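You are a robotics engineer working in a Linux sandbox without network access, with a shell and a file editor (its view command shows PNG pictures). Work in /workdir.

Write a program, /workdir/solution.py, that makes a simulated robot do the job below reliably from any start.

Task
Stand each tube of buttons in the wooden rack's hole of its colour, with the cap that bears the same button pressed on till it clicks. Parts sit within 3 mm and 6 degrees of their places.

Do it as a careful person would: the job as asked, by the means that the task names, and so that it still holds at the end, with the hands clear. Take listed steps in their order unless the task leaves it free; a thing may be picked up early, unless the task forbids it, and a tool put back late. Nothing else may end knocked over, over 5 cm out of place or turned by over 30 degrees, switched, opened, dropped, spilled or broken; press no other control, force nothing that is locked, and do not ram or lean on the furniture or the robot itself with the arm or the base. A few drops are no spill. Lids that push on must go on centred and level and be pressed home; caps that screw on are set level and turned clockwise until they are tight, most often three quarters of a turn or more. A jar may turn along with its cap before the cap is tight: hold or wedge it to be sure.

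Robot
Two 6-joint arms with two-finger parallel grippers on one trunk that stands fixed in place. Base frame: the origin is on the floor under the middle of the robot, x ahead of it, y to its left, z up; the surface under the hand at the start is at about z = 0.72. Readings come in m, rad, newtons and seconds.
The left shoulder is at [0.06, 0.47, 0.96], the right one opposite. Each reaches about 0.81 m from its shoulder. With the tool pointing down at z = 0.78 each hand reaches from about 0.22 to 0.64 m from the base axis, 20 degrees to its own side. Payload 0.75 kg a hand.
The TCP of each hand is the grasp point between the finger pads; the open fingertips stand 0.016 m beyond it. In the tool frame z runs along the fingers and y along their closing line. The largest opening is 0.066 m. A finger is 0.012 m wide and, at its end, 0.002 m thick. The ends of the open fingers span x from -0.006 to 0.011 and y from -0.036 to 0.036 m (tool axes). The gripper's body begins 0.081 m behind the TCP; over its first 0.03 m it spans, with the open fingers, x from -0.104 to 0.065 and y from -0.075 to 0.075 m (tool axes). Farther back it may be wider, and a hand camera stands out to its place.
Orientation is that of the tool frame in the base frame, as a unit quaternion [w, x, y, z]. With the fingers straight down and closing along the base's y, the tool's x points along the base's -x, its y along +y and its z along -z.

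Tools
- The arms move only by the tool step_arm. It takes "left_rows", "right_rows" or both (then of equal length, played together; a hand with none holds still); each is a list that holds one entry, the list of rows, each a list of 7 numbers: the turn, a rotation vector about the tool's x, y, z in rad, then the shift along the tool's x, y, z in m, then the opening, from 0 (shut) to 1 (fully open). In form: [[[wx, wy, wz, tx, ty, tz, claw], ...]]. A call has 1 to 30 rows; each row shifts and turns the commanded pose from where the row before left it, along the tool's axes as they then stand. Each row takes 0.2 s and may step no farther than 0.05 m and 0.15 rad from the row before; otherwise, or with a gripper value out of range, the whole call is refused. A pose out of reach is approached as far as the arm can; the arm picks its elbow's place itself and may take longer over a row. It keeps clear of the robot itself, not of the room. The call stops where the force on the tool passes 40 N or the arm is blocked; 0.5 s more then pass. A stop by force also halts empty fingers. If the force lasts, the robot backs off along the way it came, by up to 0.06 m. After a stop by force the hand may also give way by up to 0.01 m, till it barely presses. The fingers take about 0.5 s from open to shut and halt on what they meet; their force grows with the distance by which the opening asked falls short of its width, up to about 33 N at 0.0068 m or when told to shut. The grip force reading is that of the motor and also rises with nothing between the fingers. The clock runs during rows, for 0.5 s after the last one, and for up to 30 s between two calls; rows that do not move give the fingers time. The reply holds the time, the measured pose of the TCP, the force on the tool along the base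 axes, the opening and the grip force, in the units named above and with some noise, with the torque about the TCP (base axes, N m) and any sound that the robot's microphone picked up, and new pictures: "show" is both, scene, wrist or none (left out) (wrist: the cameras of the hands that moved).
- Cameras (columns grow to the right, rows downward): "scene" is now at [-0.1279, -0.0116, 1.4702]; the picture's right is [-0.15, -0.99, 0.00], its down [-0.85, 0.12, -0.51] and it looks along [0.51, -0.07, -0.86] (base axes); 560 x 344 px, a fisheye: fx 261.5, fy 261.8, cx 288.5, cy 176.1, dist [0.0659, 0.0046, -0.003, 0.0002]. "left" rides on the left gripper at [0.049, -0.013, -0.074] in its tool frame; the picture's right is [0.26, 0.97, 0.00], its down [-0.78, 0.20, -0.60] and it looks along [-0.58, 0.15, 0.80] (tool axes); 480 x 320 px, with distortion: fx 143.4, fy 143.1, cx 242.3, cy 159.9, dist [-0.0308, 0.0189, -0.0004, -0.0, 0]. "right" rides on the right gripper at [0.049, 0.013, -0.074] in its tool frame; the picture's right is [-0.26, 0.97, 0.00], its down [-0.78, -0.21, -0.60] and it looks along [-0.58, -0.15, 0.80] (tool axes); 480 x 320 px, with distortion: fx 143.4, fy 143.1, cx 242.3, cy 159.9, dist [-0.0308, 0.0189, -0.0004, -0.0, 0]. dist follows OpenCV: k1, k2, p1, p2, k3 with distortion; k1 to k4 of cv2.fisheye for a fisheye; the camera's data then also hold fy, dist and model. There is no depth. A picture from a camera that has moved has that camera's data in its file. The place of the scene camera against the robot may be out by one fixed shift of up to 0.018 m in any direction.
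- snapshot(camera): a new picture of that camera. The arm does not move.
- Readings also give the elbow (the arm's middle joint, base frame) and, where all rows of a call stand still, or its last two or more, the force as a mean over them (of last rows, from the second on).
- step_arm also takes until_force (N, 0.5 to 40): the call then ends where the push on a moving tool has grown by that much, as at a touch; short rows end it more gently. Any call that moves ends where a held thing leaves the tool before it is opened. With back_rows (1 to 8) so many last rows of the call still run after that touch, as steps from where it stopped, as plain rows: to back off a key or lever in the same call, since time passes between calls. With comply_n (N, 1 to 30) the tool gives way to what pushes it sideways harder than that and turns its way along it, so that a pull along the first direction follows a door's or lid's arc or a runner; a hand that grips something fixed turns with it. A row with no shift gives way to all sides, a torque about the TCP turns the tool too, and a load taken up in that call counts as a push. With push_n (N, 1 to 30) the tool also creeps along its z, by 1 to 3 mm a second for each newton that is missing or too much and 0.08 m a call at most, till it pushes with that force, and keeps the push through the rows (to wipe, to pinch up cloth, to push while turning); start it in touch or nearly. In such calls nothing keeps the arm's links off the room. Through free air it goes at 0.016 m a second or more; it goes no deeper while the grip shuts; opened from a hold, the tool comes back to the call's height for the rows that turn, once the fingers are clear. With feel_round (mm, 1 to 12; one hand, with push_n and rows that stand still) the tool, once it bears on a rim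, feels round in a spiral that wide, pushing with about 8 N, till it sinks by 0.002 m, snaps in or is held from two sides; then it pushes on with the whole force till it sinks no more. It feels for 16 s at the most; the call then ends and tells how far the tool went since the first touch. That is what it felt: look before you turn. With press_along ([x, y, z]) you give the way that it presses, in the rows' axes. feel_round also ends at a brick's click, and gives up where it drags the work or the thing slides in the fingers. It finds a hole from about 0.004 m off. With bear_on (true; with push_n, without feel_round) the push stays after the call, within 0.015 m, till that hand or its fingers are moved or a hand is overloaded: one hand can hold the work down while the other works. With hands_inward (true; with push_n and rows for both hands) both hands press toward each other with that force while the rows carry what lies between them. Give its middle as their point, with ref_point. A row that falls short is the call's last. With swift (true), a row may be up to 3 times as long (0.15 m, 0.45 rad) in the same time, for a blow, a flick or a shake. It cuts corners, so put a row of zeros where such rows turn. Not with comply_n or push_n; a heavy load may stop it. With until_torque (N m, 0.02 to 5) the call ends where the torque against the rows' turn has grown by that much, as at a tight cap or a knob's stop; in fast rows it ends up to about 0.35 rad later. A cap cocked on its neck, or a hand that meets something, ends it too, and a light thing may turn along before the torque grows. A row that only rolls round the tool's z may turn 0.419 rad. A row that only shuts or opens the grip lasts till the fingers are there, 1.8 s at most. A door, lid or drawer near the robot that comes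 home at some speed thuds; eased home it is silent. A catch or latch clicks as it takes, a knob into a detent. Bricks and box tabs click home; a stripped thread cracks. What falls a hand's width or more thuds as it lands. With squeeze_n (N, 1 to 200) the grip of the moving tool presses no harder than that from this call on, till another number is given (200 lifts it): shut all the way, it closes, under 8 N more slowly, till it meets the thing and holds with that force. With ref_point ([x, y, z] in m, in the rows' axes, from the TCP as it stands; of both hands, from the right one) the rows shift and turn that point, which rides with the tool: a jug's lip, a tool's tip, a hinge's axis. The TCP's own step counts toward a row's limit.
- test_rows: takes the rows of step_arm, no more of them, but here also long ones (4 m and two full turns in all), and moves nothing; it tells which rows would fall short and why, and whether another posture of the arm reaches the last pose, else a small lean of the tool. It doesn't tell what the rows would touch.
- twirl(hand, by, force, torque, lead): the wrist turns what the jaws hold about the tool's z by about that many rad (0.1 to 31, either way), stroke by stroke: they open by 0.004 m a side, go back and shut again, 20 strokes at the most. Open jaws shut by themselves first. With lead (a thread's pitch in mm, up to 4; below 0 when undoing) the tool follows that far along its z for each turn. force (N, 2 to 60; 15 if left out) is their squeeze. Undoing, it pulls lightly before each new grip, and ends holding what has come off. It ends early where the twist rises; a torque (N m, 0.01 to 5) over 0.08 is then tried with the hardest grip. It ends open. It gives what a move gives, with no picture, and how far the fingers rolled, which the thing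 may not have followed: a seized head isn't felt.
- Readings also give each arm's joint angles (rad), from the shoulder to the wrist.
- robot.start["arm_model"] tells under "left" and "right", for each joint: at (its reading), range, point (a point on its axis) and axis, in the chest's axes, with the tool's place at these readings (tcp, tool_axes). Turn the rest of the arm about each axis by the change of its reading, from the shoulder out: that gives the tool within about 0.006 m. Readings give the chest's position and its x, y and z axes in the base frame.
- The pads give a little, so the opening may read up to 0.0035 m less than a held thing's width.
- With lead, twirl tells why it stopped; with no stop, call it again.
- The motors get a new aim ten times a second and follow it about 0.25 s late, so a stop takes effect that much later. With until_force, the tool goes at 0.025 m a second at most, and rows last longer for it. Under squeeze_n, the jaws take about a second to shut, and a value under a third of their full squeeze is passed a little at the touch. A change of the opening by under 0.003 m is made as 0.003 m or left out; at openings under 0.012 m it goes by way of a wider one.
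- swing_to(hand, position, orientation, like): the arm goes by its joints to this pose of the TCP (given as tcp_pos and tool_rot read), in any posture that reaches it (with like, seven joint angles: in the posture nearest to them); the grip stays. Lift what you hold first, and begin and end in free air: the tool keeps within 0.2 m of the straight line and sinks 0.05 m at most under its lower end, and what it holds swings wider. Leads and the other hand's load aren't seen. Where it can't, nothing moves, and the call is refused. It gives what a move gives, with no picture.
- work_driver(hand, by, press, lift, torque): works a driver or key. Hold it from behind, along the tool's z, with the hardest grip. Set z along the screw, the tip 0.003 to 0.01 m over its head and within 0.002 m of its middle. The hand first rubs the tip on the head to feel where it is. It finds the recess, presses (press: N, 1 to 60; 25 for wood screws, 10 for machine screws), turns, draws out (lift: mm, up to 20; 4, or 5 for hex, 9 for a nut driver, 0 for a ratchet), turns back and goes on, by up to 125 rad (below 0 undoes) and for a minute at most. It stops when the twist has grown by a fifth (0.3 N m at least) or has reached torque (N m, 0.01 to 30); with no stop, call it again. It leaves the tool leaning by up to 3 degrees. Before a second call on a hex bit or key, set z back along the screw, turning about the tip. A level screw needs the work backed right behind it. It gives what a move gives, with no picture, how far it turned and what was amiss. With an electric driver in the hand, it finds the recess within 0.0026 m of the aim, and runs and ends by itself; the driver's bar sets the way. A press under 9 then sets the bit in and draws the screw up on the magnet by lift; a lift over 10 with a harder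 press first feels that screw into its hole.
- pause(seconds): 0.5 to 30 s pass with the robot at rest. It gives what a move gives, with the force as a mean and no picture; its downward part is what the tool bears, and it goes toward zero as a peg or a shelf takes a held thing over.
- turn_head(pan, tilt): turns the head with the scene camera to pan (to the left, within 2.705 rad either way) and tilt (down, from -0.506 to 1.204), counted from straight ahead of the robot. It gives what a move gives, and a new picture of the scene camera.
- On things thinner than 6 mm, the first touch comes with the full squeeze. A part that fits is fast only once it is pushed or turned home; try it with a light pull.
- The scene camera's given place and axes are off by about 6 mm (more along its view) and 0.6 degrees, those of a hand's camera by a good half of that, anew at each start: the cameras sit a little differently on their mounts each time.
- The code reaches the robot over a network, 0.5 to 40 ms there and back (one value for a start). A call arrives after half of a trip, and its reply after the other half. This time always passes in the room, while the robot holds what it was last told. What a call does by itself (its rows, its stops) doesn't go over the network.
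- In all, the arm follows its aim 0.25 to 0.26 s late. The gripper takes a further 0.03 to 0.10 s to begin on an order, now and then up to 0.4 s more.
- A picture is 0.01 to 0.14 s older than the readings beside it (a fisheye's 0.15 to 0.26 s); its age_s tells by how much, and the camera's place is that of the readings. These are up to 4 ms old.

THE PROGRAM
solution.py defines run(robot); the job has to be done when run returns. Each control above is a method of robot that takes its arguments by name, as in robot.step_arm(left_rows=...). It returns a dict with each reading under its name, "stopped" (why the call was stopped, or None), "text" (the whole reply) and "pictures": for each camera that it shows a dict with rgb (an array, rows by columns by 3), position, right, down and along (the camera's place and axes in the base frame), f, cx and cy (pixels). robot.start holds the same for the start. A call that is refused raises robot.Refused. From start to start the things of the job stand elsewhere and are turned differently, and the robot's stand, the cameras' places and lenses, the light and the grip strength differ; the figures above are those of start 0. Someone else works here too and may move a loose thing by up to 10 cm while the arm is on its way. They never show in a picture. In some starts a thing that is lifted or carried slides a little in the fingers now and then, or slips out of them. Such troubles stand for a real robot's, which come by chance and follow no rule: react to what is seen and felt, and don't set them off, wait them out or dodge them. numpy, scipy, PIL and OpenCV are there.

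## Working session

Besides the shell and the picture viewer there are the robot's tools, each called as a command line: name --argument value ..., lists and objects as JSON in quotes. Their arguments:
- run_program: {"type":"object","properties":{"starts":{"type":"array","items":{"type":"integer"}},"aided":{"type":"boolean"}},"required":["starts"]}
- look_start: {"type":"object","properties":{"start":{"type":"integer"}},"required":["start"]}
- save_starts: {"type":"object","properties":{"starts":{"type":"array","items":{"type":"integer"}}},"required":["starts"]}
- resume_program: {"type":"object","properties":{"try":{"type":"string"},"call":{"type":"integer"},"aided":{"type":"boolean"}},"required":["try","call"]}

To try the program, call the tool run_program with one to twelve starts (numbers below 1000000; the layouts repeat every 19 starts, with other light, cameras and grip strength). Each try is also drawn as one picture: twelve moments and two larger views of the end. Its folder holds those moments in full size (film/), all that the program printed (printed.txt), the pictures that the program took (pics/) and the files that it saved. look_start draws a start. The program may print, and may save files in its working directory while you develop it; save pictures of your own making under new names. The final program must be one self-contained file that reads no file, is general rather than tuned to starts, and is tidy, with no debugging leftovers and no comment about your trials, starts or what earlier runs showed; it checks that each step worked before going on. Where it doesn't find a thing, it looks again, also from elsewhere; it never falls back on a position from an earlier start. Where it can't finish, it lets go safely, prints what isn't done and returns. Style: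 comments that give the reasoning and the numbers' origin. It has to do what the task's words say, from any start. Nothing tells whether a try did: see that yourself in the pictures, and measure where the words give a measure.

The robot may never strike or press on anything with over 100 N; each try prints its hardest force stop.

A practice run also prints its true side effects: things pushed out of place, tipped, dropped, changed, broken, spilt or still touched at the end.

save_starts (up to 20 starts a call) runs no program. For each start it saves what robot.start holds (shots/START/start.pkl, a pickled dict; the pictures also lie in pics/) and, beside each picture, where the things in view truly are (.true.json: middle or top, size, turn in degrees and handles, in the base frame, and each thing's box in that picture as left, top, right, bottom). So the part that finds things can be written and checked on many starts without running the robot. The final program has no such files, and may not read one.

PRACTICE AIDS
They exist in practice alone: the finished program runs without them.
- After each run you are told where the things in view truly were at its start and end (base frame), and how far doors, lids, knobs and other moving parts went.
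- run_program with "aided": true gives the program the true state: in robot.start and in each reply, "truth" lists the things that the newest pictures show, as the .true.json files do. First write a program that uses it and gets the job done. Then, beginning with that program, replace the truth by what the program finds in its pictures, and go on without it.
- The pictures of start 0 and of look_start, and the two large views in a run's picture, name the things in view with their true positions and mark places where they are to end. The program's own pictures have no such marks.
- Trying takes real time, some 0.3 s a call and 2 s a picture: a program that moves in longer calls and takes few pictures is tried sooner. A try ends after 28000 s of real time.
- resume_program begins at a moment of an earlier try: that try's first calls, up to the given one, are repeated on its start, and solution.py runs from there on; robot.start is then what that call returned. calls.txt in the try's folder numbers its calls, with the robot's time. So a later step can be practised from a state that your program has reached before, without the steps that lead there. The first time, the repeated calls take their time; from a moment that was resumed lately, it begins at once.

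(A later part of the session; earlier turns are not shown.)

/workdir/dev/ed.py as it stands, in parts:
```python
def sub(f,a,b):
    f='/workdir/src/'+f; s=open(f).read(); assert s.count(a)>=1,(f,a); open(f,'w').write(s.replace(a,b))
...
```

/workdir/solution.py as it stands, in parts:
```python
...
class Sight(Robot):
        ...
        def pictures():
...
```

run_program --starts '[5001,5002,5003]' --aided true

```text
start 5001: the program ran to its end; ended at 904 s after 728 calls; force stops 0; side effects: none; picture: runs/024_start5001/film.png
truly, at the start (base frame, m): tube rack middle [0.506, -0.015, 0.742], turned -93.0 degrees; black button tube middle [0.55, 0.279, 0.76], turned 31.0 degrees; blue button tube middle [0.48, 0.327, 0.76], turned 173.0 degrees; green button tube middle [0.32, 0.013, 0.76], turned 63.0 degrees; yellow button tube middle [0.334, 0.295, 0.76], turned 10.0 degrees; orange button tube middle [0.394, -0.084, 0.76], turned -139.0 degrees; red button tube middle [0.482, 0.264, 0.76], turned 136.0 degrees; pink button tube middle [0.466, 0.397, 0.76], turned -171.0 degrees; black button cap middle [0.427, -0.347, 0.728], turned -36.0 degrees; blue button cap middle [0.466, -0.416, 0.728], turned -50.0 degrees; green button cap middle [0.345, -0.404, 0.728], turned -51.0 degrees; yellow button cap middle [0.352, 0.116, 0.728], turned -52.0 degrees; orange button cap middle [0.432, -0.265, 0.728], turned 50.0 degrees; red button cap middle [0.37, -0.179, 0.728], turned -38.0 degrees; pink button cap middle [0.329, -0.258, 0.728], turned -137.0 degrees; thread spool middle [0.585, -0.32, 0.741], turned -90.0 degrees
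truly, at the end (base frame, m): tube rack middle [0.506, -0.015, 0.742], turned -93.0 degrees; black button tube middle [0.524, 0.139, 0.774], turned 18.0 degrees; blue button tube middle [0.521, 0.087, 0.774], turned 152.0 degrees; green button tube middle [0.52, 0.036, 0.774], turned 123.0 degrees; yellow button tube middle [0.516, -0.016, 0.774], turned -32.0 degrees; orange button tube middle [0.513, -0.068, 0.774], turned -117.0 degrees; red button tube middle [0.511, -0.12, 0.774], turned 161.0 degrees; pink button tube middle [0.508, -0.171, 0.774], turned 122.0 degrees; black button cap middle [0.524, 0.139, 0.812], turned 11.0 degrees; blue button cap middle [0.521, 0.087, 0.812], turned -12.0 degrees; green button cap middle [0.52, 0.036, 0.812], turned 74.0 degrees; yellow button cap middle [0.516, -0.016, 0.812], turned -72.0 degrees; orange button cap middle [0.513, -0.068, 0.812], turned 168.0 degrees; red button cap middle [0.511, -0.12, 0.812], turned -73.0 degrees; pink button cap middle [0.508, -0.171, 0.812], turned -111.0 degrees; thread spool middle [0.585, -0.32, 0.741], turned -90.0 degrees
truly, parts that move: scale tare button slides from 0 (shut) to 2 (open) mm: -0 at the start, -0 to -0 on the way, -0 at the end
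DROP red tube [0.488 0.254 0.751]
the red tube is not in the fingers (gap 0.0000 m)
DROP orange cap [ 0.44  -0.269  0.751]
the orange cap is not in the fingers (gap 0.0000 m)
DROP yellow cap [0.362 0.112 0.838]
the yellow cap is not in the fingers (gap 0.0000 m)
all seven tubes stand capped in their holes

start 5002: the program ran to its end; ended at 836 s after 662 calls; force stops 0; side effects: none; picture: runs/024_start5002/film.png
truly, at the start (base frame, m): tube rack middle [0.538, 0.017, 0.742], turned -89.0 degrees; black button tube middle [0.449, 0.294, 0.76], turned 61.0 degrees; blue button tube middle [0.38, 0.387, 0.76], turned -13.0 degrees; green button tube middle [0.363, -0.13, 0.76], turned 11.0 degrees; yellow button tube middle [0.428, 0.152, 0.76], turned 109.0 degrees; orange button tube middle [0.466, 0.351, 0.76], turned 176.0 degrees; red button tube middle [0.364, -0.075, 0.76], turned 85.0 degrees; pink button tube middle [0.557, 0.387, 0.76], turned -162.0 degrees; black button cap middle [0.381, -0.294, 0.728], turned 23.0 degrees; blue button cap middle [0.419, 0.008, 0.728], turned -159.0 degrees; green button cap middle [0.606, -0.336, 0.728], turned 178.0 degrees; yellow button cap middle [0.429, -0.069, 0.728], turned -96.0 degrees; orange button cap middle [0.469, -0.342, 0.728], turned 101.0 degrees; red button cap middle [0.531, -0.222, 0.728], turned -150.0 degrees; pink button cap middle [0.467, -0.25, 0.728], turned 101.0 degrees; thread spool middle [0.62, -0.21, 0.741], turned -90.0 degrees
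truly, at the end (base frame, m): tube rack middle [0.538, 0.017, 0.742], turned -88.0 degrees; black button tube middle [0.544, 0.173, 0.774], turned 7.0 degrees; blue button tube middle [0.544, 0.122, 0.774], turned -138.0 degrees; green button tube middle [0.546, 0.069, 0.774], turned 62.0 degrees; yellow button tube middle [0.547, 0.017, 0.774], turned 61.0 degrees; orange button tube middle [0.55, -0.035, 0.774], turned 21.0 degrees; red button tube middle [0.55, -0.087, 0.774], turned 26.0 degrees; pink button tube middle [0.552, -0.138, 0.774], turned 165.0 degrees; black button cap middle [0.544, 0.173, 0.812], turned -20.0 degrees; blue button cap middle [0.544, 0.122, 0.812], turned -156.0 degrees; green button cap middle [0.546, 0.069, 0.812], turned -144.0 degrees; yellow button cap middle [0.547, 0.017, 0.812], turned -128.0 degrees; orange button cap middle [0.55, -0.035, 0.812], turned -145.0 degrees; red button cap middle [0.55, -0.087, 0.812], turned -140.0 degrees; pink button cap middle [0.552, -0.138, 0.812], turned 167.0 degrees; thread spool middle [0.635, -0.27, 0.741], turned -90.0 degrees
truly, parts that move: scale tare button slides from 0 (shut) to 2 (open) mm: -0 at the start, -0 to -0 on the way, -0 at the end
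DROP green tube [ 0.363 -0.126  0.745]
DROP yellow cap [ 0.427 -0.066  0.752]
the yellow cap is not in the fingers (gap 0.0000 m)
DROP yellow cap [ 0.426 -0.067  0.84 ]
the yellow cap is not in the fingers (gap 0.0000 m)
all seven tubes stand capped in their holes

start 5003: the program ran to its end; ended at 874 s after 694 calls; force stops 0; side effects: none; picture: runs/024_start5003/film.png
truly, at the start (base frame, m): tube rack middle [0.395, 0.12, 0.742], turned -90.0 degrees; black button tube middle [0.314, 0.213, 0.76], turned -62.0 degrees; blue button tube middle [0.324, 0.411, 0.76], turned -45.0 degrees; green button tube middle [0.302, 0.518, 0.76], turned 151.0 degrees; yellow button tube middle [0.389, 0.572, 0.76], turned -46.0 degrees; orange button tube middle [0.259, 0.103, 0.76], turned -50.0 degrees; red button tube middle [0.282, 0.281, 0.76], turned -111.0 degrees; pink button tube middle [0.479, 0.216, 0.76], turned 85.0 degrees; black button cap middle [0.417, -0.245, 0.728], turned -30.0 degrees; blue button cap middle [0.296, -0.098, 0.728], turned 95.0 degrees; green button cap middle [0.41, -0.137, 0.728], turned 106.0 degrees; yellow button cap middle [0.223, 0.22, 0.728], turned -22.0 degrees; orange button cap middle [0.264, -0.196, 0.728], turned -129.0 degrees; red button cap middle [0.333, -0.285, 0.728], turned 98.0 degrees; pink button cap middle [0.273, 0.015, 0.728], turned 110.0 degrees; thread spool middle [0.47, -0.11, 0.741], turned -90.0 degrees
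truly, at the end (base frame, m): tube rack middle [0.398, 0.121, 0.742], turned -91.0 degrees; black button tube middle [0.41, 0.276, 0.774], turned -57.0 degrees; blue button tube middle [0.409, 0.224, 0.774], turned -8.0 degrees; green button tube middle [0.408, 0.173, 0.774], turned 72.0 degrees; yellow button tube middle [0.408, 0.12, 0.774], turned -118.0 degrees; orange button tube middle [0.407, 0.069, 0.774], turned -39.0 degrees; red button tube middle [0.406, 0.017, 0.774], turned -78.0 degrees; pink button tube middle [0.405, -0.035, 0.774], turned 14.0 degrees; black button cap middle [0.41, 0.276, 0.812], turned 51.0 degrees; blue button cap middle [0.409, 0.224, 0.812], turned 98.0 degrees; green button cap middle [0.408, 0.173, 0.812], turned 168.0 degrees; yellow button cap middle [0.408, 0.12, 0.812], turned 69.0 degrees; orange button cap middle [0.407, 0.069, 0.812], turned 114.0 degrees; red button cap middle [0.406, 0.017, 0.812], turned 46.0 degrees; pink button cap middle [0.405, -0.035, 0.812], turned 64.0 degrees; sorting tub middle [0.535, 0.47, 0.74], turned -6.0 degrees
truly, parts that move: scale tare button slides from 0 (shut) to 2 (open) mm: -0 at the start, -0 to -0 on the way, -0 at the end
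DROP blue tube [0.325 0.409 0.748]
the red cap is not where it was
DROP red cap [ 0.313 -0.202  0.751]
the red cap is not in the fingers (gap 0.0000 m)
DROP yellow cap [0.221 0.221 0.836]
the yellow cap is not in the fingers (gap 0.0000 m)
all seven tubes stand capped in their holes
```

```bash
cd /workdir && ls src dev | head -80 && cat dev/ed.py && cat dev/final.py
```

```text
dev:
D.pkl
DS
DS0
V2.pkl
V2b.pkl
a1.py
a10.py
a11.py
a12.py
a13.py
a14.py
a15.py
a16.py
a2.py
a3.py
a4.py
a5.py
a6.py
a7.py
a8.py
a9.py
c1.py
c2.py
c3.py
c4.py
cam.py
cap_held.py
col.npy
dl.py
drop.py
ds.py
e1.py
e2.py
e3.py
e4.py
e5.py
e6.py
e7.py
e8.py
ed.py
eh.py
final.py
final_023.py
held_022_start2013.pkl
held_022_start2114.pkl
held_022_start2215.pkl
held_022_start2316.pkl
held_022_start2417.pkl
held_022_start2518.pkl
held_022_start2619.pkl
held_022_start2720.pkl
held_022_start2821.pkl
held_022_start2922.pkl
held_022_start3023.pkl
held_022_start3124.pkl
hook.py
kin.py
lib0.py
ls.py
mk.sh
mkt.sh
p1.py
p2.py
p3.py
s1.py
s2.py
s3.py
show.py
sight_truth.py
src_016
src_018
src_022
src_023
src_aided
t1.py
t10.py
t11.py
t12.py
t2.py
def sub(f,a,b):
    f='/workdir/src/'+f; s=open(f).read(); assert s.count(a)>=1,(f,a); open(f,'w').write(s.replace(a,b))
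def between(f,a,b,new):
    f='/workdir/src/'+f; s=open(f).read(); i=s.index(a); j=s.index(b,i) if b else len(s); open(f,'w').write(s[:i]+new+s[j:])
import re,glob
out=[]
for f in sorted(glob.glob('/workdir/src/*.py')):
    for l in open(f):
        if l.strip().startswith('dbg(') or l.rstrip().endswith('# DEV'): continue
        out.append(l)
s=''.join(out)
assert not re.search(r'dbg|TRUTH|truth|DEV',s)
open('/workdir/solution.py','w').write(s)
compile(s,'solution.py','exec')
print(len(out),'lines; over 110:',[(i+1,len(l)-1) for i,l in enumerate(out) if len(l)>111])
```

```bash
cd /workdir && grep -n "hardly a third\|straightened\|were measured in pictures\|is ever off" src/*.py; python3 dev/s1.py 024 | head -80
```

```text
src/10_base.py:26:# The table's height is given; the other sizes were measured in pictures of the things.
src/30_rack.py:11:    The label's lines were measured in the hands' pictures, straightened to a plan view."""
src/30_rack.py:70:    # A true match lays most of the points in sight on edges; a false one hardly a third.
src/60_job.py:173:        is in when it has sunk 5 mm below that, which is more than the height is ever off."""
runs/024_start5001/dbg.txt rrrrllll loc:blaT 0.47F 9 loc:oraT 0.75F 3 loc:oraT 0.75F 3 | [168]redT l0.2>: !!the red tube is not in the fingers (gap 0.0000 m) [192] recover 0 T[109.1,250.9,-5.1]/1 | [317]yelT l0.8: a(0.54 0.97 e3.9) a(0.41 0.97 e3.3) H[330]([-1,1,0] 0.00 2.2/2.7 norack [4,1,0]/1) h... | [351]redC r0.2: h...... h...ppppppS32 | [430]oraC r0.4: a(0.39 0.79 e2.8) !!the orange cap is not in the fingers (gap 0.0000 m) [452] recover 0 T[-84.3,-196.2,3.2]/0 | [499]greC r0.7: a(0.84 0.93 e3.2) a(0.63 0.96 e3.6) H[510]([-1,0,0] 0.00 2.8/3.1 norack [-3,2,1]/0) H[512]([0,0,0] 0.00 3.9/3.8 norack [-4,2,1]/1) h..pS13 |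 [528]yelC r0.6: a(0.43 0.50 e0.9) !!the yellow cap is not in the fingers (gap 0.0000 m) [548] recover 0 T[-161.1,129.9,0.9]/1 | [551]yelC r0.6: a(0.39 0.62 e2.3) a(0.40 0.54 e2.2) h....ppppS20 | [587]blaC r0.1>: H[599]([0,0,0] 0.00 3.5/3.6 [-3,1,2]/0) | [664]bluC l0.3: h...ppppppp TOPl0.5ppppppS32
runs/024_start5002/dbg.txt rrrrllll loc:yelT 0.75F 1 | [93]bluT l0.4: a(0.84 0.99 e3.1) h.... | [125]redT r0.5: a(0.30 0.25 e2.7) h... | [155]greT l0.8: a(0.43 0.89 e1.3) H[173]([0,0,0] 0.00 1.0/2.2 [5,4,-22]/5) h. H[181]([0,0,0] 0.00 1.2/2.3 [3,1,-14]/3)..... | [192]pinT l0.2>: a(0.96 0.93 e3.6) a(0.90 0.92 e3.0) a(0.90 0.93 e3.6) H[209]([-1,0,0] 0.00 5.3/5.2 norack [-4,0,0]/1) | [249]oraT l0.2>: a(0.93 0.98 e3.0) | [275]oraT r0.8: a(0.43 0.76 e0.9) h.... | [304]pinC r0.3: h...ppppppp | [338]bluC l0.3: h...... h..pppppS26 | [384]yelC l0.6: !!the yellow cap is not in the fingers (gap 0.0000 m) [405] recover 0 T[-116.8,-86.0,5.2]/0 | [476]yelC l0.6: !!the yellow cap is not in the fingers (gap 0.0000 m) [497] recover 0 T[-117.1,-88.2,-0.7]/0 | 
runs/024_start5003/dbg.txt rrrrllll loc:greT 0.41F 9 loc:yelT 0.66F 6 | [97]yelT l0: H[113]([0,-1,2] 0.00 4.8/4.8 [0,0,-1]/0) h.. | [150]bluT l0: H[169]([1,0,0] 0.00 1.9/2.6 [-11,25,-16]/45) h..... H[180]([28,0,-5] 0.33 2.1/2.2 norack [-7,18,-8]/67) [180] NOTE turned H[182]([42,0,-14] 0.76 3.8/3.7 norack [1,0,-2]/67) h..... h....... HOME([3,-1,1] [1.0,0.5,0.0,0.4,0.0,0.4] T[4,0,0]/0) | [214]greT l-0.1: h... H[244]([0,0,0] 0.00 2.7/2.3 [4,1,-1]/0) HOME([1,0,1] [1.0,0.9,0.4,0.4,0.5,1.0] T[4,1,0]/0) | [250]redT l0.3: a(0.88 0.98 e5.6) a(0.85 0.99 e6.0) a(0.97 0.98 e6.1) H[260]([0,0,0] 0.00 5.6/5.6 [5,3,0]/0) H[262]([0,0,0] 0.00 4.5/4.6 [4,2,0]/0) h.... | [279]bluC l0.4: a(0.95 0.99 e3.3) a(0.91 0.98 e3.2) H[296]([0,0,0] 0.00 3.8/3.7 [4,1,0]/1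) h....... H[306]([0,0,0] 0.00 3.6/3.7 [4,1,0]/0)pppS16 HOME([0,1,1] [1.0,0.9,0.6,1.0,0.8] T[4,0,0]/0) | [315]pinC r0.3: a(0.60 0.60 e3.6) H[326]([-2,0,-1] 0.00 3.2/3.2 norack [1,4,0]/0) h....ppppppS28 | [353]redC r0.3: a(0.92 0.95 e6.1) a(0.05 0 e80.5) !!the red cap is not where it was loc:redC 0.3F 4 loc:redC 0.85T 5 | [365]redC r0.5: a(0.84 0.97 e3.5) a(0.69 0.88 e3.2) !!the red cap is not in the fingers (gap 0.0000 m) [387] recover 0 T[-91.2,-222.2,2.0]/0 | [396]oraC r0.5: a(0.86 0.96 e5.0) a(0.80 0.95 e5.6) a(0.67 0.94 e5.6) H[408]([0,0,0] 0.00 2.5/2.6 norack [-4,4,0]/0) H[410]([0,0,0] 0.00 3.6/3.6 norack [-3,3,1]/0) h....ppS16 | [428]redC r0.3: a(0.85 0.96 e3.7) a(0.78 0.96 e3.3) h...pppS18 | [461]yelC l0.6: a(0.85 0.98 e5.9) a(0.78 0.94 e5.3) a(0.29 0.93 e7.4) H[476]([0,0,0] 0.00 2.6/2.7 norack [5,3,0]/0) H[478]([0,0,1] 0.00 3.6/3.7 norack [5,3,1]/0) !!the yellow cap is not in the fingers (gap 0.0000 m) [483] recover 0 T[-180.5,103.7,-3.5]/0 loc:yelC 0.3F 4 loc:yelC 0.3F 4 loc:yelC 0.59T 6 | [494]yelC l0.4: a(0.89 0.99 e6.1) a(0.72 0.98 e5.3) a(0.67 0.99 e5.5) H[507]([0,0,0] 0.00 3.0/3.0 norack [5,4,-1]/0) H[509]([1,0,1] 0.00 3.5/3.7 norack [4,4,-1]/2) H[512]([0,0,0] 0.00 2.8/3.3 [4,0,-1]/2) h....ppppppS25 HOME([0,1,2] [0.9,0.9,0.6,1.0,1.0] T[3,0,0]/0) | [553]greC l0.3: a(0.92 0.94 e3.4) H[574]([1,0,1] 0.00 3.4/3.6 [4,0,0]/1) h...... H[583]([0,0,1] 0.06 3.4/3.4 [4,1,0]/3)pppppS23 HOME([0,1,1] [1.0,0.9,0.6,0.8,0.8] T[3,1,0]/0) | [594]blaC r0.1>: a(0.91 0.98 e3.5) a(0.84 1 e3.6) H[609]([0,0,0] 0.00 3.3/3.4 norack [-4,0,0]/0) a(0.78 0.99 e3.0) | [620]blaC l0.3: a(0.88 1 e3.0) H[638]([2,0,3] 0.00 4.2/4.3 [6,0,0]/2) h.......... H[651]([-1,0,0] 0.00 4.0/4.1 [6,0,0]/1)ppppppp HOME([0,-1,1] [1.0,0.9,0.1,1.0,0.8] T[4,0,1]/0) TOPl0.2 HOME([-1,-1,1] [1.0,0.9,0.4,1.0,1.0] T[4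,0,1]/0)ppppppS30 HOME([0,-1,0] [1.0,0.9,0.4,1.0,1.0] T[5,0,0]/0) HOME([0,-1,0] [1.0,0.9,0.6,0.9,1.0] T[5,0,0]/0) HOME([0,0,1] [1.0,0.9,0.9,0.9,0.9] T[4,0,0]/0) HOME([0,0,1] [1.0,1.0,0.6,0.9,1.0] T[3,1,0]/0) HOME([0,0,2] [1.0,0.7,0.8,0.9,0.9] T[3,0,0]/0)
```

```bash
cd /workdir && python3 - <<'E'
import sys; sys.path.insert(0,'dev')
from ed import *
sub('30_rack.py',"    # A true match lays most of the points in sight on edges; a false one hardly a third.","    # A true match lays most of the points in sight on edges; a false one only those that fall there by luck.")
sub('30_rack.py',"The label's lines were measured in the hands' pictures, straightened to a plan view.","The label's lines were measured in the hands' pictures.")
sub('10_base.py',"the other sizes were measured in pictures of the things.","the other sizes were measured on the things.")
sub('60_job.py',"which is more than the height is ever off.","which is more than the height should be off.")
E
python3 dev/final.py; wc solution.py; sed -n 1,420p solution.py
```

```text
1736 lines; over 110: []
 1736 12151 88837 solution.py
"""Stand seven tubes of buttons in the rack's holes of their colours, and press their caps on.

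A tube has 1.3 mm of play in its hole and a cap little more on its tube, while the arms' readings
are off by millimetres and degrees. So the rack, whose shape is known, serves as a gauge: every
picture that a hand takes of it improves a model of that arm's and its camera's errors.

1. The head finds the rack and reads its label; each hand calibrates itself on it.
2. The hands' pictures of the table give the tubes, the caps and what else stands there.
3. The cheapest carry is chosen, over both arms and all leans of the hand; what one arm cannot
   bring home is set down in front of the rack for the other.
4. Each thing is measured again before it is taken and while it is held, and felt into its place.
   A cap is pressed till it is heard to click, if need be with the shut fingertips.
5. Each result is looked at, and at the end the whole rack.

Lengths are in metres, angles in radians, forces in newtons; places are in the base frame.
"""
import re

import cv2
import numpy as np
from scipy.ndimage import distance_transform_edt, maximum_filter
from scipy.optimize import linear_sum_assignment
from scipy.spatial.transform import Rotation

# ------------------------------------------------------------------ the things
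# The table's height is given; the other sizes were measured on the things.
TABLE = 0.72
RACK_HALF = np.array([0.190, 0.042])
RACK_TOP = TABLE + 0.044
HOLE_U = (np.arange(7) - 3) * 0.052     # along the rack, from its middle
HOLE_V = 0.0098                         # across it, away from the label
HOLE_R = 0.0163
TUBE_R, TUBE_H = 0.015, 0.080
CAP_R, CAP_H = 0.0185, 0.016            # the height includes its button
BUTTON_R = 0.0117
HOLE_DEPTH = 0.030
MOUTH = RACK_TOP - HOLE_DEPTH + TUBE_H  # the top of a tube in the rack
CAP_DEPTH = 0.010                       # how far a cap goes over its tube
CLEAR = MOUTH + 0.026                   # things are carried this high, over the capped tubes
DECK_FRONT, DECK_TOP = 0.178, 0.833     # the robot's own deck, which the hands must keep off
COLOURS = ("black", "blue", "green", "yellow", "orange", "red", "pink")
# The buttons' hues with the table taken as white, and how far each may stray: about half
# the way to its neighbour. Black has none; it is known by being dark.
HUES = np.radians([222, 152, 49, 24, -3, -25])
HUE_PLAY = np.radians([28, 32, 14, 14, 14, 16])
UP = np.array([0.0, 0.0, 1.0])


class Trouble(Exception):
    """A step did not work out; the message says what was seen or felt."""


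class Stopped(Trouble):
    """The robot ended a move early."""


# -------------------------------------------------------------------- geometry
def rot(v):
    """Rotation matrix of a rotation vector."""
    return cv2.Rodrigues(np.array(v, float))[0]


def rotvec(R):
    return Rotation.from_matrix(R).as_rotvec()


def unit(v):
    return v / (np.linalg.norm(v, axis=-1, keepdims=True) + 1e-12)


def norm(v):
    return float(np.linalg.norm(v))


def at(xy, z):
    return np.array([xy[0], xy[1], z])


def tool_axes(heading, lean):
    """Fingers down, leaning towards `heading`, closing level; the camera is behind."""
    return rot([0, 0, heading]) @ rot([0, -lean, 0]) @ np.diag([-1.0, 1.0, -1.0])


def slopes(f, n):
    """Value and Jacobian of f at the origin of n variables."""
    f0 = f(np.zeros(n))
    return f0, np.array([(f(e) - f0) / 1e-6 for e in np.eye(n) * 1e-6]).T


def ramp(x, low, high):
    return np.clip((x - low) / (high - low), 0, 1)


def grid(*axes):
    return np.stack(np.meshgrid(*axes, indexing="ij"), -1)


def block(*spans):
    """The corners of a box."""
    return grid(*spans).reshape(-1, 3)


def sample(image, uv, how=cv2.INTER_LINEAR):
    uv = uv.astype(np.float32)
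    return cv2.remap(image, uv[..., 0], uv[..., 1], how, borderMode=cv2.BORDER_REPLICATE)


# -------------------------------------------------------------------- pictures
class View:
    """A picture, its lens, and the place `c` and axes `R` it was taken from."""

    def __init__(self, picture):
        self.lens = picture
        self.rgb = picture["rgb"].astype(np.float32)
        self.c = np.array(picture["position"], float)
        axes = np.array([picture["right"], picture["down"], picture["along"]]).T
        self.R = Rotation.from_matrix(axes).as_matrix()
        self.free = np.ones(self.rgb.shape[:2], bool)   # pixels that the robot does not hide

    def pixels(self, Y):
        """Pixels of points in the camera's axes; far outside for those out of sight."""
        p, d = self.lens, [float(k) for k in self.lens["dist"]]
        z = np.maximum(Y[..., 2], 1e-4)
        x, y = np.clip(Y[..., 0] / z, -20, 20), np.clip(Y[..., 1] / z, -20, 20)
        r2 = x * x + y * y + 1e-12
        if p["model"] == "fisheye":
            t = np.arctan(np.sqrt(r2))
            t2 = t * t
            s = t * (1 + t2 * (d[0] + t2 * (d[1] + t2 * (d[2] + t2 * d[3])))) / np.sqrt(r2)
            u, v = x * s, y * s
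        else:
            k = np.minimum(r2, 5.0)     # the polynomial holds only as far as the corners
            s = 1 + k * (d[0] + k * (d[1] + k * d[4]))
            u = x * s + 2 * d[2] * x * y + d[3] * (r2 + 2 * x * x)
            v = y * s + 2 * d[3] * x * y + d[2] * (r2 + 2 * y * y)
        return np.stack([p["f"] * u + p["cx"], p["fy"] * v + p["cy"]], -1)

    def project(self, X):
        return self.pixels((X - self.c) @ self.R)

    def read(self, image, uv):
        """The values of an image at the nearest pixels."""
        k = np.clip(uv + 0.5, 0, np.array(image.shape[1::-1]) - 1).astype(int)
        return image[k[..., 1], k[..., 0]]

    def sees(self, uv, border=3):
        inside = (uv > border) & (uv < np.array(self.free.shape[::-1]) - 1 - border)
        return inside.all(-1) & self.read(self.free, uv)

    def cover(self, X, margin=2):
        """The pixels that a convex body with corners X covers."""
        Y = (X - self.c) @ self.R
        mask = np.zeros(self.free.shape, np.uint8)
        if Y[:, 2].max() > 0.005:
            Y[:, 2] = np.maximum(Y[:, 2], 0.005)
            hull = cv2.convexHull(np.int32(np.clip(self.pixels(Y) + 0.5, -4000, 4000)))
            cv2.fillConvexPoly(mask, hull, 1)
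            if margin:
                cv2.polylines(mask, [hull], True, 1, 2 * margin)
        return mask > 0

    def find_colours(self):
        """How much each pixel looks like each of the buttons (black: how dark it is).

        The light and the camera tint the picture, so the bare table serves as white: of the
        table's pixels, the greyer half, which leaves out the wood and the buttons."""
        uv = self.project(block(np.arange(0.2, 0.66, 0.008), np.arange(-0.3, 0.6, 0.008), [TABLE]))
        uv = np.unique(uv[self.sees(uv)] // 6, axis=0) * 6 + 3
        table = self.read(self.rgb, uv) + 1 if len(uv) > 30 else self.rgb[self.free][::50] + 1
        table = table[table.max(1) >= 0.7 * np.median(table.max(1))]
        grey = table.min(1) / table.max(1)
        rgb = cv2.GaussianBlur(self.rgb, (0, 0), 0.5) / np.median(table[grey >= np.median(grey)], 0)
        a, b = rgb @ np.float32([1, -0.5, -0.5]), rgb @ np.float32([0, 0.866, -0.866])
        value = rgb.max(2) + 0.05
        self.tint, self.hue = np.hypot(a, b) / value, np.arctan2(b, a)
        off = (self.hue[..., None] - HUES + np.pi) % (2 * np.pi) - np.pi
        # The tubes' milky wall leaves the buttons a tint of about 0.25; the table has under 0.08.
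        colours = ramp(self.tint, 0.07, 0.25)[..., None] * np.exp(-(off / HUE_PLAY) ** 2)
        self.colours = np.dstack([-np.log(value) / 0.7, colours]).astype(np.float32)


def find_edges(image, layer, uv, n, reach, either=False):
    """Strongest rise of the image's layers along the normals n, within `reach` pixels of uv; for
    the points `either`, a fall will do as well.

    Gives the edge points and their contrast, which is 0 where none lies in the stretch."""
    s, each = np.arange(-reach - 1, reach + 1.01, 0.25), np.arange(len(uv))
    line = uv[:, None] + s[:, None] * n[:, None]
    side = (n[:, ::-1] * [1, -1])[:, None]
    f = (sum(sample(image, line + k * side, cv2.INTER_CUBIC) for k in (-1, 0, 1)) / 3)[each, :, layer]
    rise, s = f[:, 6:] - f[:, :-6], s[3:-3]     # over 1.5 pixels, about the lens's blur
    rise = np.where(either, np.abs(rise.T), rise.T).T
    k = np.clip((rise * np.exp(-0.5 * (s / (1.5 * reach)) ** 2)).argmax(1), 1, len(s) - 2)
    a, b, c = (rise[each, k + j] for j in (-1, 0, 1))
    d = s[k] + 0.25 * np.clip(0.5 * (a - c) / np.minimum(a - 2 * b + c, -1e-6), -1, 1)
    return uv + d[:, None] * n, b * (np.abs(d) < reach)


def robust_fit(misses, y, prior, soft):
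    """Gauss-Newton on pixel misses (Cauchy, `soft` pixels) with a zero-mean prior (information).

    Gives the parameters, the information that the pixels alone hold, and the misses."""
    for _ in range(3):
        r, J = slopes(lambda e: misses(y + e), len(y))
        w = 1 / (1 + (r / soft) ** 2)
        info = J.T @ (J * w[:, None])
        y = y - np.linalg.solve(info + prior, J.T @ (w * r) + prior @ y)
    return y, info, misses(y)


class Outline:
    """The edges of a body, to be laid on those of a picture by a shift and a turn.

    Each point X has a tangent T, a normal N to its lighter side (unless `either` side may be the
    lighter), the one of the picture's `layers` that shows it, the least contrast that counts, a
    scatter and a bias in pixels, and in `slack` how many pixels it moves with each of a few
    unknowns, such as the blur."""

    def __init__(self, layers, X, T, N, layer, least, scatter, bias, slack, either=False):
        self.layers, self.X, self.T, self.N, self.slack = np.float32(np.dstack(layers)), X, T, N, slack
        self.layer, self.least, self.scatter, self.bias, self.either = (
            np.broadcast_to(a, len(X)) for a in (layer, least, scatter, bias, either))

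    def search(self, view, pivot, spread, use, stages, bonus=None):
        """Random search, ever narrower, for the move at which the edges `use` have most contrast.

        The move is a shift and a turn about the pivot, with the covariance `spread`. A stage
        gives its share of that spread, its number of tries, and how far to each side of an
        edge the picture is read."""
        X, N = np.float32(self.X[use] - pivot), np.float32(self.N[use])
        logs = np.log(cv2.GaussianBlur(self.layers, (0, 0), 1.0) + 12)
        logs[~view.free] = np.nan
        logs = np.pad(logs, ((1, 1), (1, 1), (0, 0)), constant_values=np.nan)
        top, rng = np.array(logs.shape[1::-1]) - 1, np.random.default_rng(0)
        root, best = np.linalg.cholesky(spread), np.zeros((1, 6))
        for share, count, apart in stages:
            y = best[rng.integers(len(best), size=count)] + share * rng.normal(size=(count, 6)) @ root.T
            y[:len(best)] = best
            turns = np.float32(Rotation.from_rotvec(-y[:, 3:]).as_matrix() @ view.R)
            shifts = np.float32((pivot + y[:, None, :3] - view.c) @ view.R)
            sides = []
            for s in (apart, -apart):
                uv = np.clip(view.pixels((X + s * N) @ turns + shifts) + 1.5, 0, top).astype(int)
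                sides.append(logs[uv[..., 1], uv[..., 0], self.layer[use]])
            # An edge counts for a contrast of up to 30 % and against the move when under 8 %.
            contrast = np.clip(sides[0] - sides[1], -0.3, 0.3)
            score = np.nansum(np.where(self.either[use], np.abs(contrast), contrast) - 0.08, 1)
            score -= 0.1 * (np.linalg.solve(root, y.T) ** 2).sum(0)
            if bonus:
                score += bonus(lambda X: view.pixels((X - pivot) @ turns + shifts))
            best = y[np.argsort(-score)[:12]]
        return best[0]

    def fit(self, view, pivot, spread, y, reaches):
        """Refine a move to a part of a pixel. Gives it, the information that the picture holds
        on it, and which of the points are in sight and which lie on an edge."""
        y = np.r_[y, np.zeros(self.slack.shape[1])]
        prior = np.eye(len(y))
        prior[:6, :6] = np.linalg.inv(spread)
        info, found = 0 * prior, np.zeros(len(self.X), bool)

        def project(X, y):
            return view.project(pivot + y[:3] + (X - pivot) @ rot(y[3:6]).T)

        for reach in reaches:
            uv = project(self.X, y)
            n = unit(project(self.X + 1e-4 * self.T, y) - uv)[:, ::-1] * [1, -1]
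            scale = ((project(self.X + 1e-4 * self.N, y) - uv) * n).sum(1) * 10
            n *= np.sign(scale)[:, None]
            # Where a millimetre is under a quarter of a pixel, neighbouring edges run together.
            seen = view.sees(uv) & (np.abs(scale) > 0.25)
            offset = self.bias + self.slack @ y[6:]
            uv = uv + offset[:, None] * n
            edge, contrast = find_edges(self.layers, self.layer, uv, n, reach, self.either)
            k = seen & (contrast > self.least)
            found[:] = False
            if k.sum() < 6:
                break

            def misses(y):
                across = ((project(self.X[k], y) - edge[k]) * n[k]).sum(1)
                return (across + self.bias[k] + self.slack[k] @ y[6:]) / self.scatter[k]

            y, info, r = robust_fit(misses, y, prior, reach / 1.8)
            found[k] = np.abs(r) < 1.1
        info = info[:6, :6] - info[:6, 6:] @ np.linalg.solve(info[6:, 6:] + prior[6:, 6:], info[6:, :6])
        return y[:6], info, seen, found


# ---------------------------------------------------------------------- an arm
JOINTS = [0, 1, 3, 4, 5, 6]     # the third of the seven readings is not a joint
OPEN = 0.066                    # the fingers' largest gap
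STIFFNESS = np.array([100, 135, 220, 55, 55, 55])   # N m/rad: a motor's torque over its lag


class Arm:
    """Kinematics of one arm, and moves to true poses that allow for the joints' friction."""

    def __init__(self, job, side):
        start = job.robot.start
        model, chest = start["arm_model"][side], np.array(start["chest position"])
        self.job, self.side = job, side
        self.zero = np.array(model["at"])[JOINTS]
        self.range = np.array(model["range"])[JOINTS]
        self.points = np.array(model["point"])[JOINTS] + chest
        self.axes = unit(np.array(model["axis"])[JOINTS])
        self.tcp = np.array(model["tcp"]) + chest
        self.tool = Rotation.from_matrix(np.array(model["tool_axes"]).T).as_matrix()
        self.shoulder = self.points[1]
        self.sign = np.sign(self.shoulder[1])
        self.links = np.linalg.norm(np.diff([*self.points[[1, 2, 4]], self.tcp], axis=0), axis=1)
        self.shape, rates = slopes(lambda e: self.angles(*self.chain(self.zero + e)[:2]), 6)
        self.sense = np.sign(np.diag(rates))
        view = View(start["pictures"][side])
        self.eye = self.tool.T @ (view.c - self.tcp), self.tool.T @ view.R
        # Its errors in the job's calibration: 6 joint zeros, the foot's shift and turn,
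        # the camera's shift and turn on its mount.
        first = 3 if side == "left" else 21
        self.errors = slice(first, first + 18)
        self.q = self.zero.copy()
        self.aim = self.zero.copy()         # the joint angles last commanded
        self.sent = self.tcp, self.tool     # the same as a pose, which the rows go on from
        self.gap = self.opening = OPEN
        self.force, self.elbow = np.zeros(3), np.array(start[side + "_elbow"])
        self.way = np.zeros(6)              # the way each joint last turned
        # How far the aim must lead each joint to turn it down or up (rad), learnt as it moves.
        self.lead = np.array([[-3, 3], [-32, 11], [-6, 7], [-4, 4], [-8, 1], [-5, 5]]) * 1e-3

    def chain(self, q):
        """TCP, tool axes and Jacobian of the flawless arm."""
        R, t, axes, points = np.eye(3), np.zeros(3), [], []
        for axis, point, turn in zip(self.axes, self.points, q - self.zero):
            axes.append(R @ axis)
            points.append(R @ point + t)
            R = R @ rot(axis * turn)
            t = points[-1] - R @ point
        p = R @ self.tcp + t
        return p, R @ self.tool, np.vstack([np.cross(axes, p - np.array(points)).T, np.transpose(axes)])

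    def angles(self, p, R):
        """Swing, rise, elbow, roll, bend and twist of the flawless arm; NaN out of reach."""
        z, (upper, fore, hand) = R[..., 2], self.links
        w = p - hand * z - self.shoulder
        d = np.linalg.norm(w, axis=-1)
        with np.errstate(invalid="ignore"):
            elbow = np.arccos((d * d - upper ** 2 - fore ** 2) / (2 * upper * fore))
        swing = np.arctan2(w[..., 1], w[..., 0])
        rise = np.arcsin(w[..., 2] / d) + np.arctan2(fore * np.sin(elbow), upper + fore * np.cos(elbow))
        level = np.stack([np.cos(swing), np.sin(swing), 0 * swing], -1)
        forearm = np.cos(rise - elbow)[..., None] * level + np.sin(rise - elbow)[..., None] * UP
        hinge, wrist = np.cross(UP, level), np.cross(forearm, z)
        roll = np.arctan2((np.cross(hinge, wrist) * forearm).sum(-1), (hinge * wrist).sum(-1))
        twist = np.arctan2((wrist * R[..., 0]).sum(-1), (wrist * R[..., 1]).sum(-1))
        return np.stack([swing, rise, elbow, roll, np.arccos((forearm * z).sum(-1)), twist], -1)

    def true(self, q, e=None):
        """The same as `chain`, for the arm with its errors."""
        e = self.job.state[self.errors] if e is None else e
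        p, R, J = self.chain(q + e[:6])
        Q = rot(e[9:12])
        return self.shoulder + Q @ (p - self.shoulder) + e[6:9], Q @ R, J

    def pose(self):
        return self.true(self.q)[:2]

    def where(self, point):
        """The place of a point that is given in the tool's axes."""
        p, R = self.pose()
        return p + R @ point

    def camera(self, q, e):
        p, R, _ = self.true(q, e)
        return p + R @ (self.eye[0] + e[12:15]), R @ rot(e[15:18]) @ self.eye[1]

    def solve(self, p, R):
        """Joint readings that truly give these poses; NaN for those out of reach."""
        e = self.job.state[self.errors]
        Q = rot(e[9:12])
        angles = self.angles(self.shoulder + (p - self.shoulder - e[6:9]) @ Q, Q.T @ R)
        q = (self.zero + self.sense * (angles - self.shape) - e[:6] + np.pi) % (2 * np.pi) - np.pi
        inside = (q > self.range[:, 0] + 0.05) & (q < self.range[:, 1] - 0.05)
        return np.where(inside.all(-1, keepdims=True), q, np.nan)

    def reach(self, p, R):
        q = self.solve(p, R)
        if np.isnan(q).any():
            raise Trouble(f"the {self.side} arm cannot reach {np.round(p, 3)}")
        return q

    def read(self, reply):
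        """Take in the readings; the TCP's are finer than the joints', so it corrects them."""
        q = np.array(reply[self.side + "_joint angles"])[JOINTS]
        p, _, J = self.chain(q)
        self.q = q + np.linalg.pinv(J[:3]) @ (reply[self.side + "_tcp_pos"] - p)
        self.gap = reply[self.side + "_finger_gap"]
        self.force = np.array(reply[self.side + "_ft_force"])
        self.elbow = np.array(reply[self.side + "_elbow"])

    def bearing(self, p):
        """The heading from the shoulder to a place."""
        return np.arctan2(p[1] - self.shoulder[1], p[0] - self.shoulder[0])

    def load(self, q):
        """Factors on the leads: the shoulder's friction grows with the weight's lever, which is
        0.56 m over the middle of the table."""
        p, R, _ = self.chain(q)
        factors = np.ones((6, 2))
        factors[1, 0] = (norm((p - 0.7 * self.links[2] * R[:, 2] - self.shoulder)[:2]) / 0.56) ** 1.3
        return factors

    def led(self, q, way):
        """The aim at which the joints, turning the given ways, come to rest at q."""
        lead = self.lead * self.load(q)
        return q + lead.mean(1) + way * (lead[:, 1] - lead[:, 0]) / 2

    def send(self, aims):
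        """Command these joint angles, one to a row, split where a row would be too long."""
        rows, poses, claw = [], [self.sent], float(self.opening / OPEN)
        for aim in aims:
            (p0, R0), (p1, R1) = poses[-1], self.chain(aim)[:2]
```

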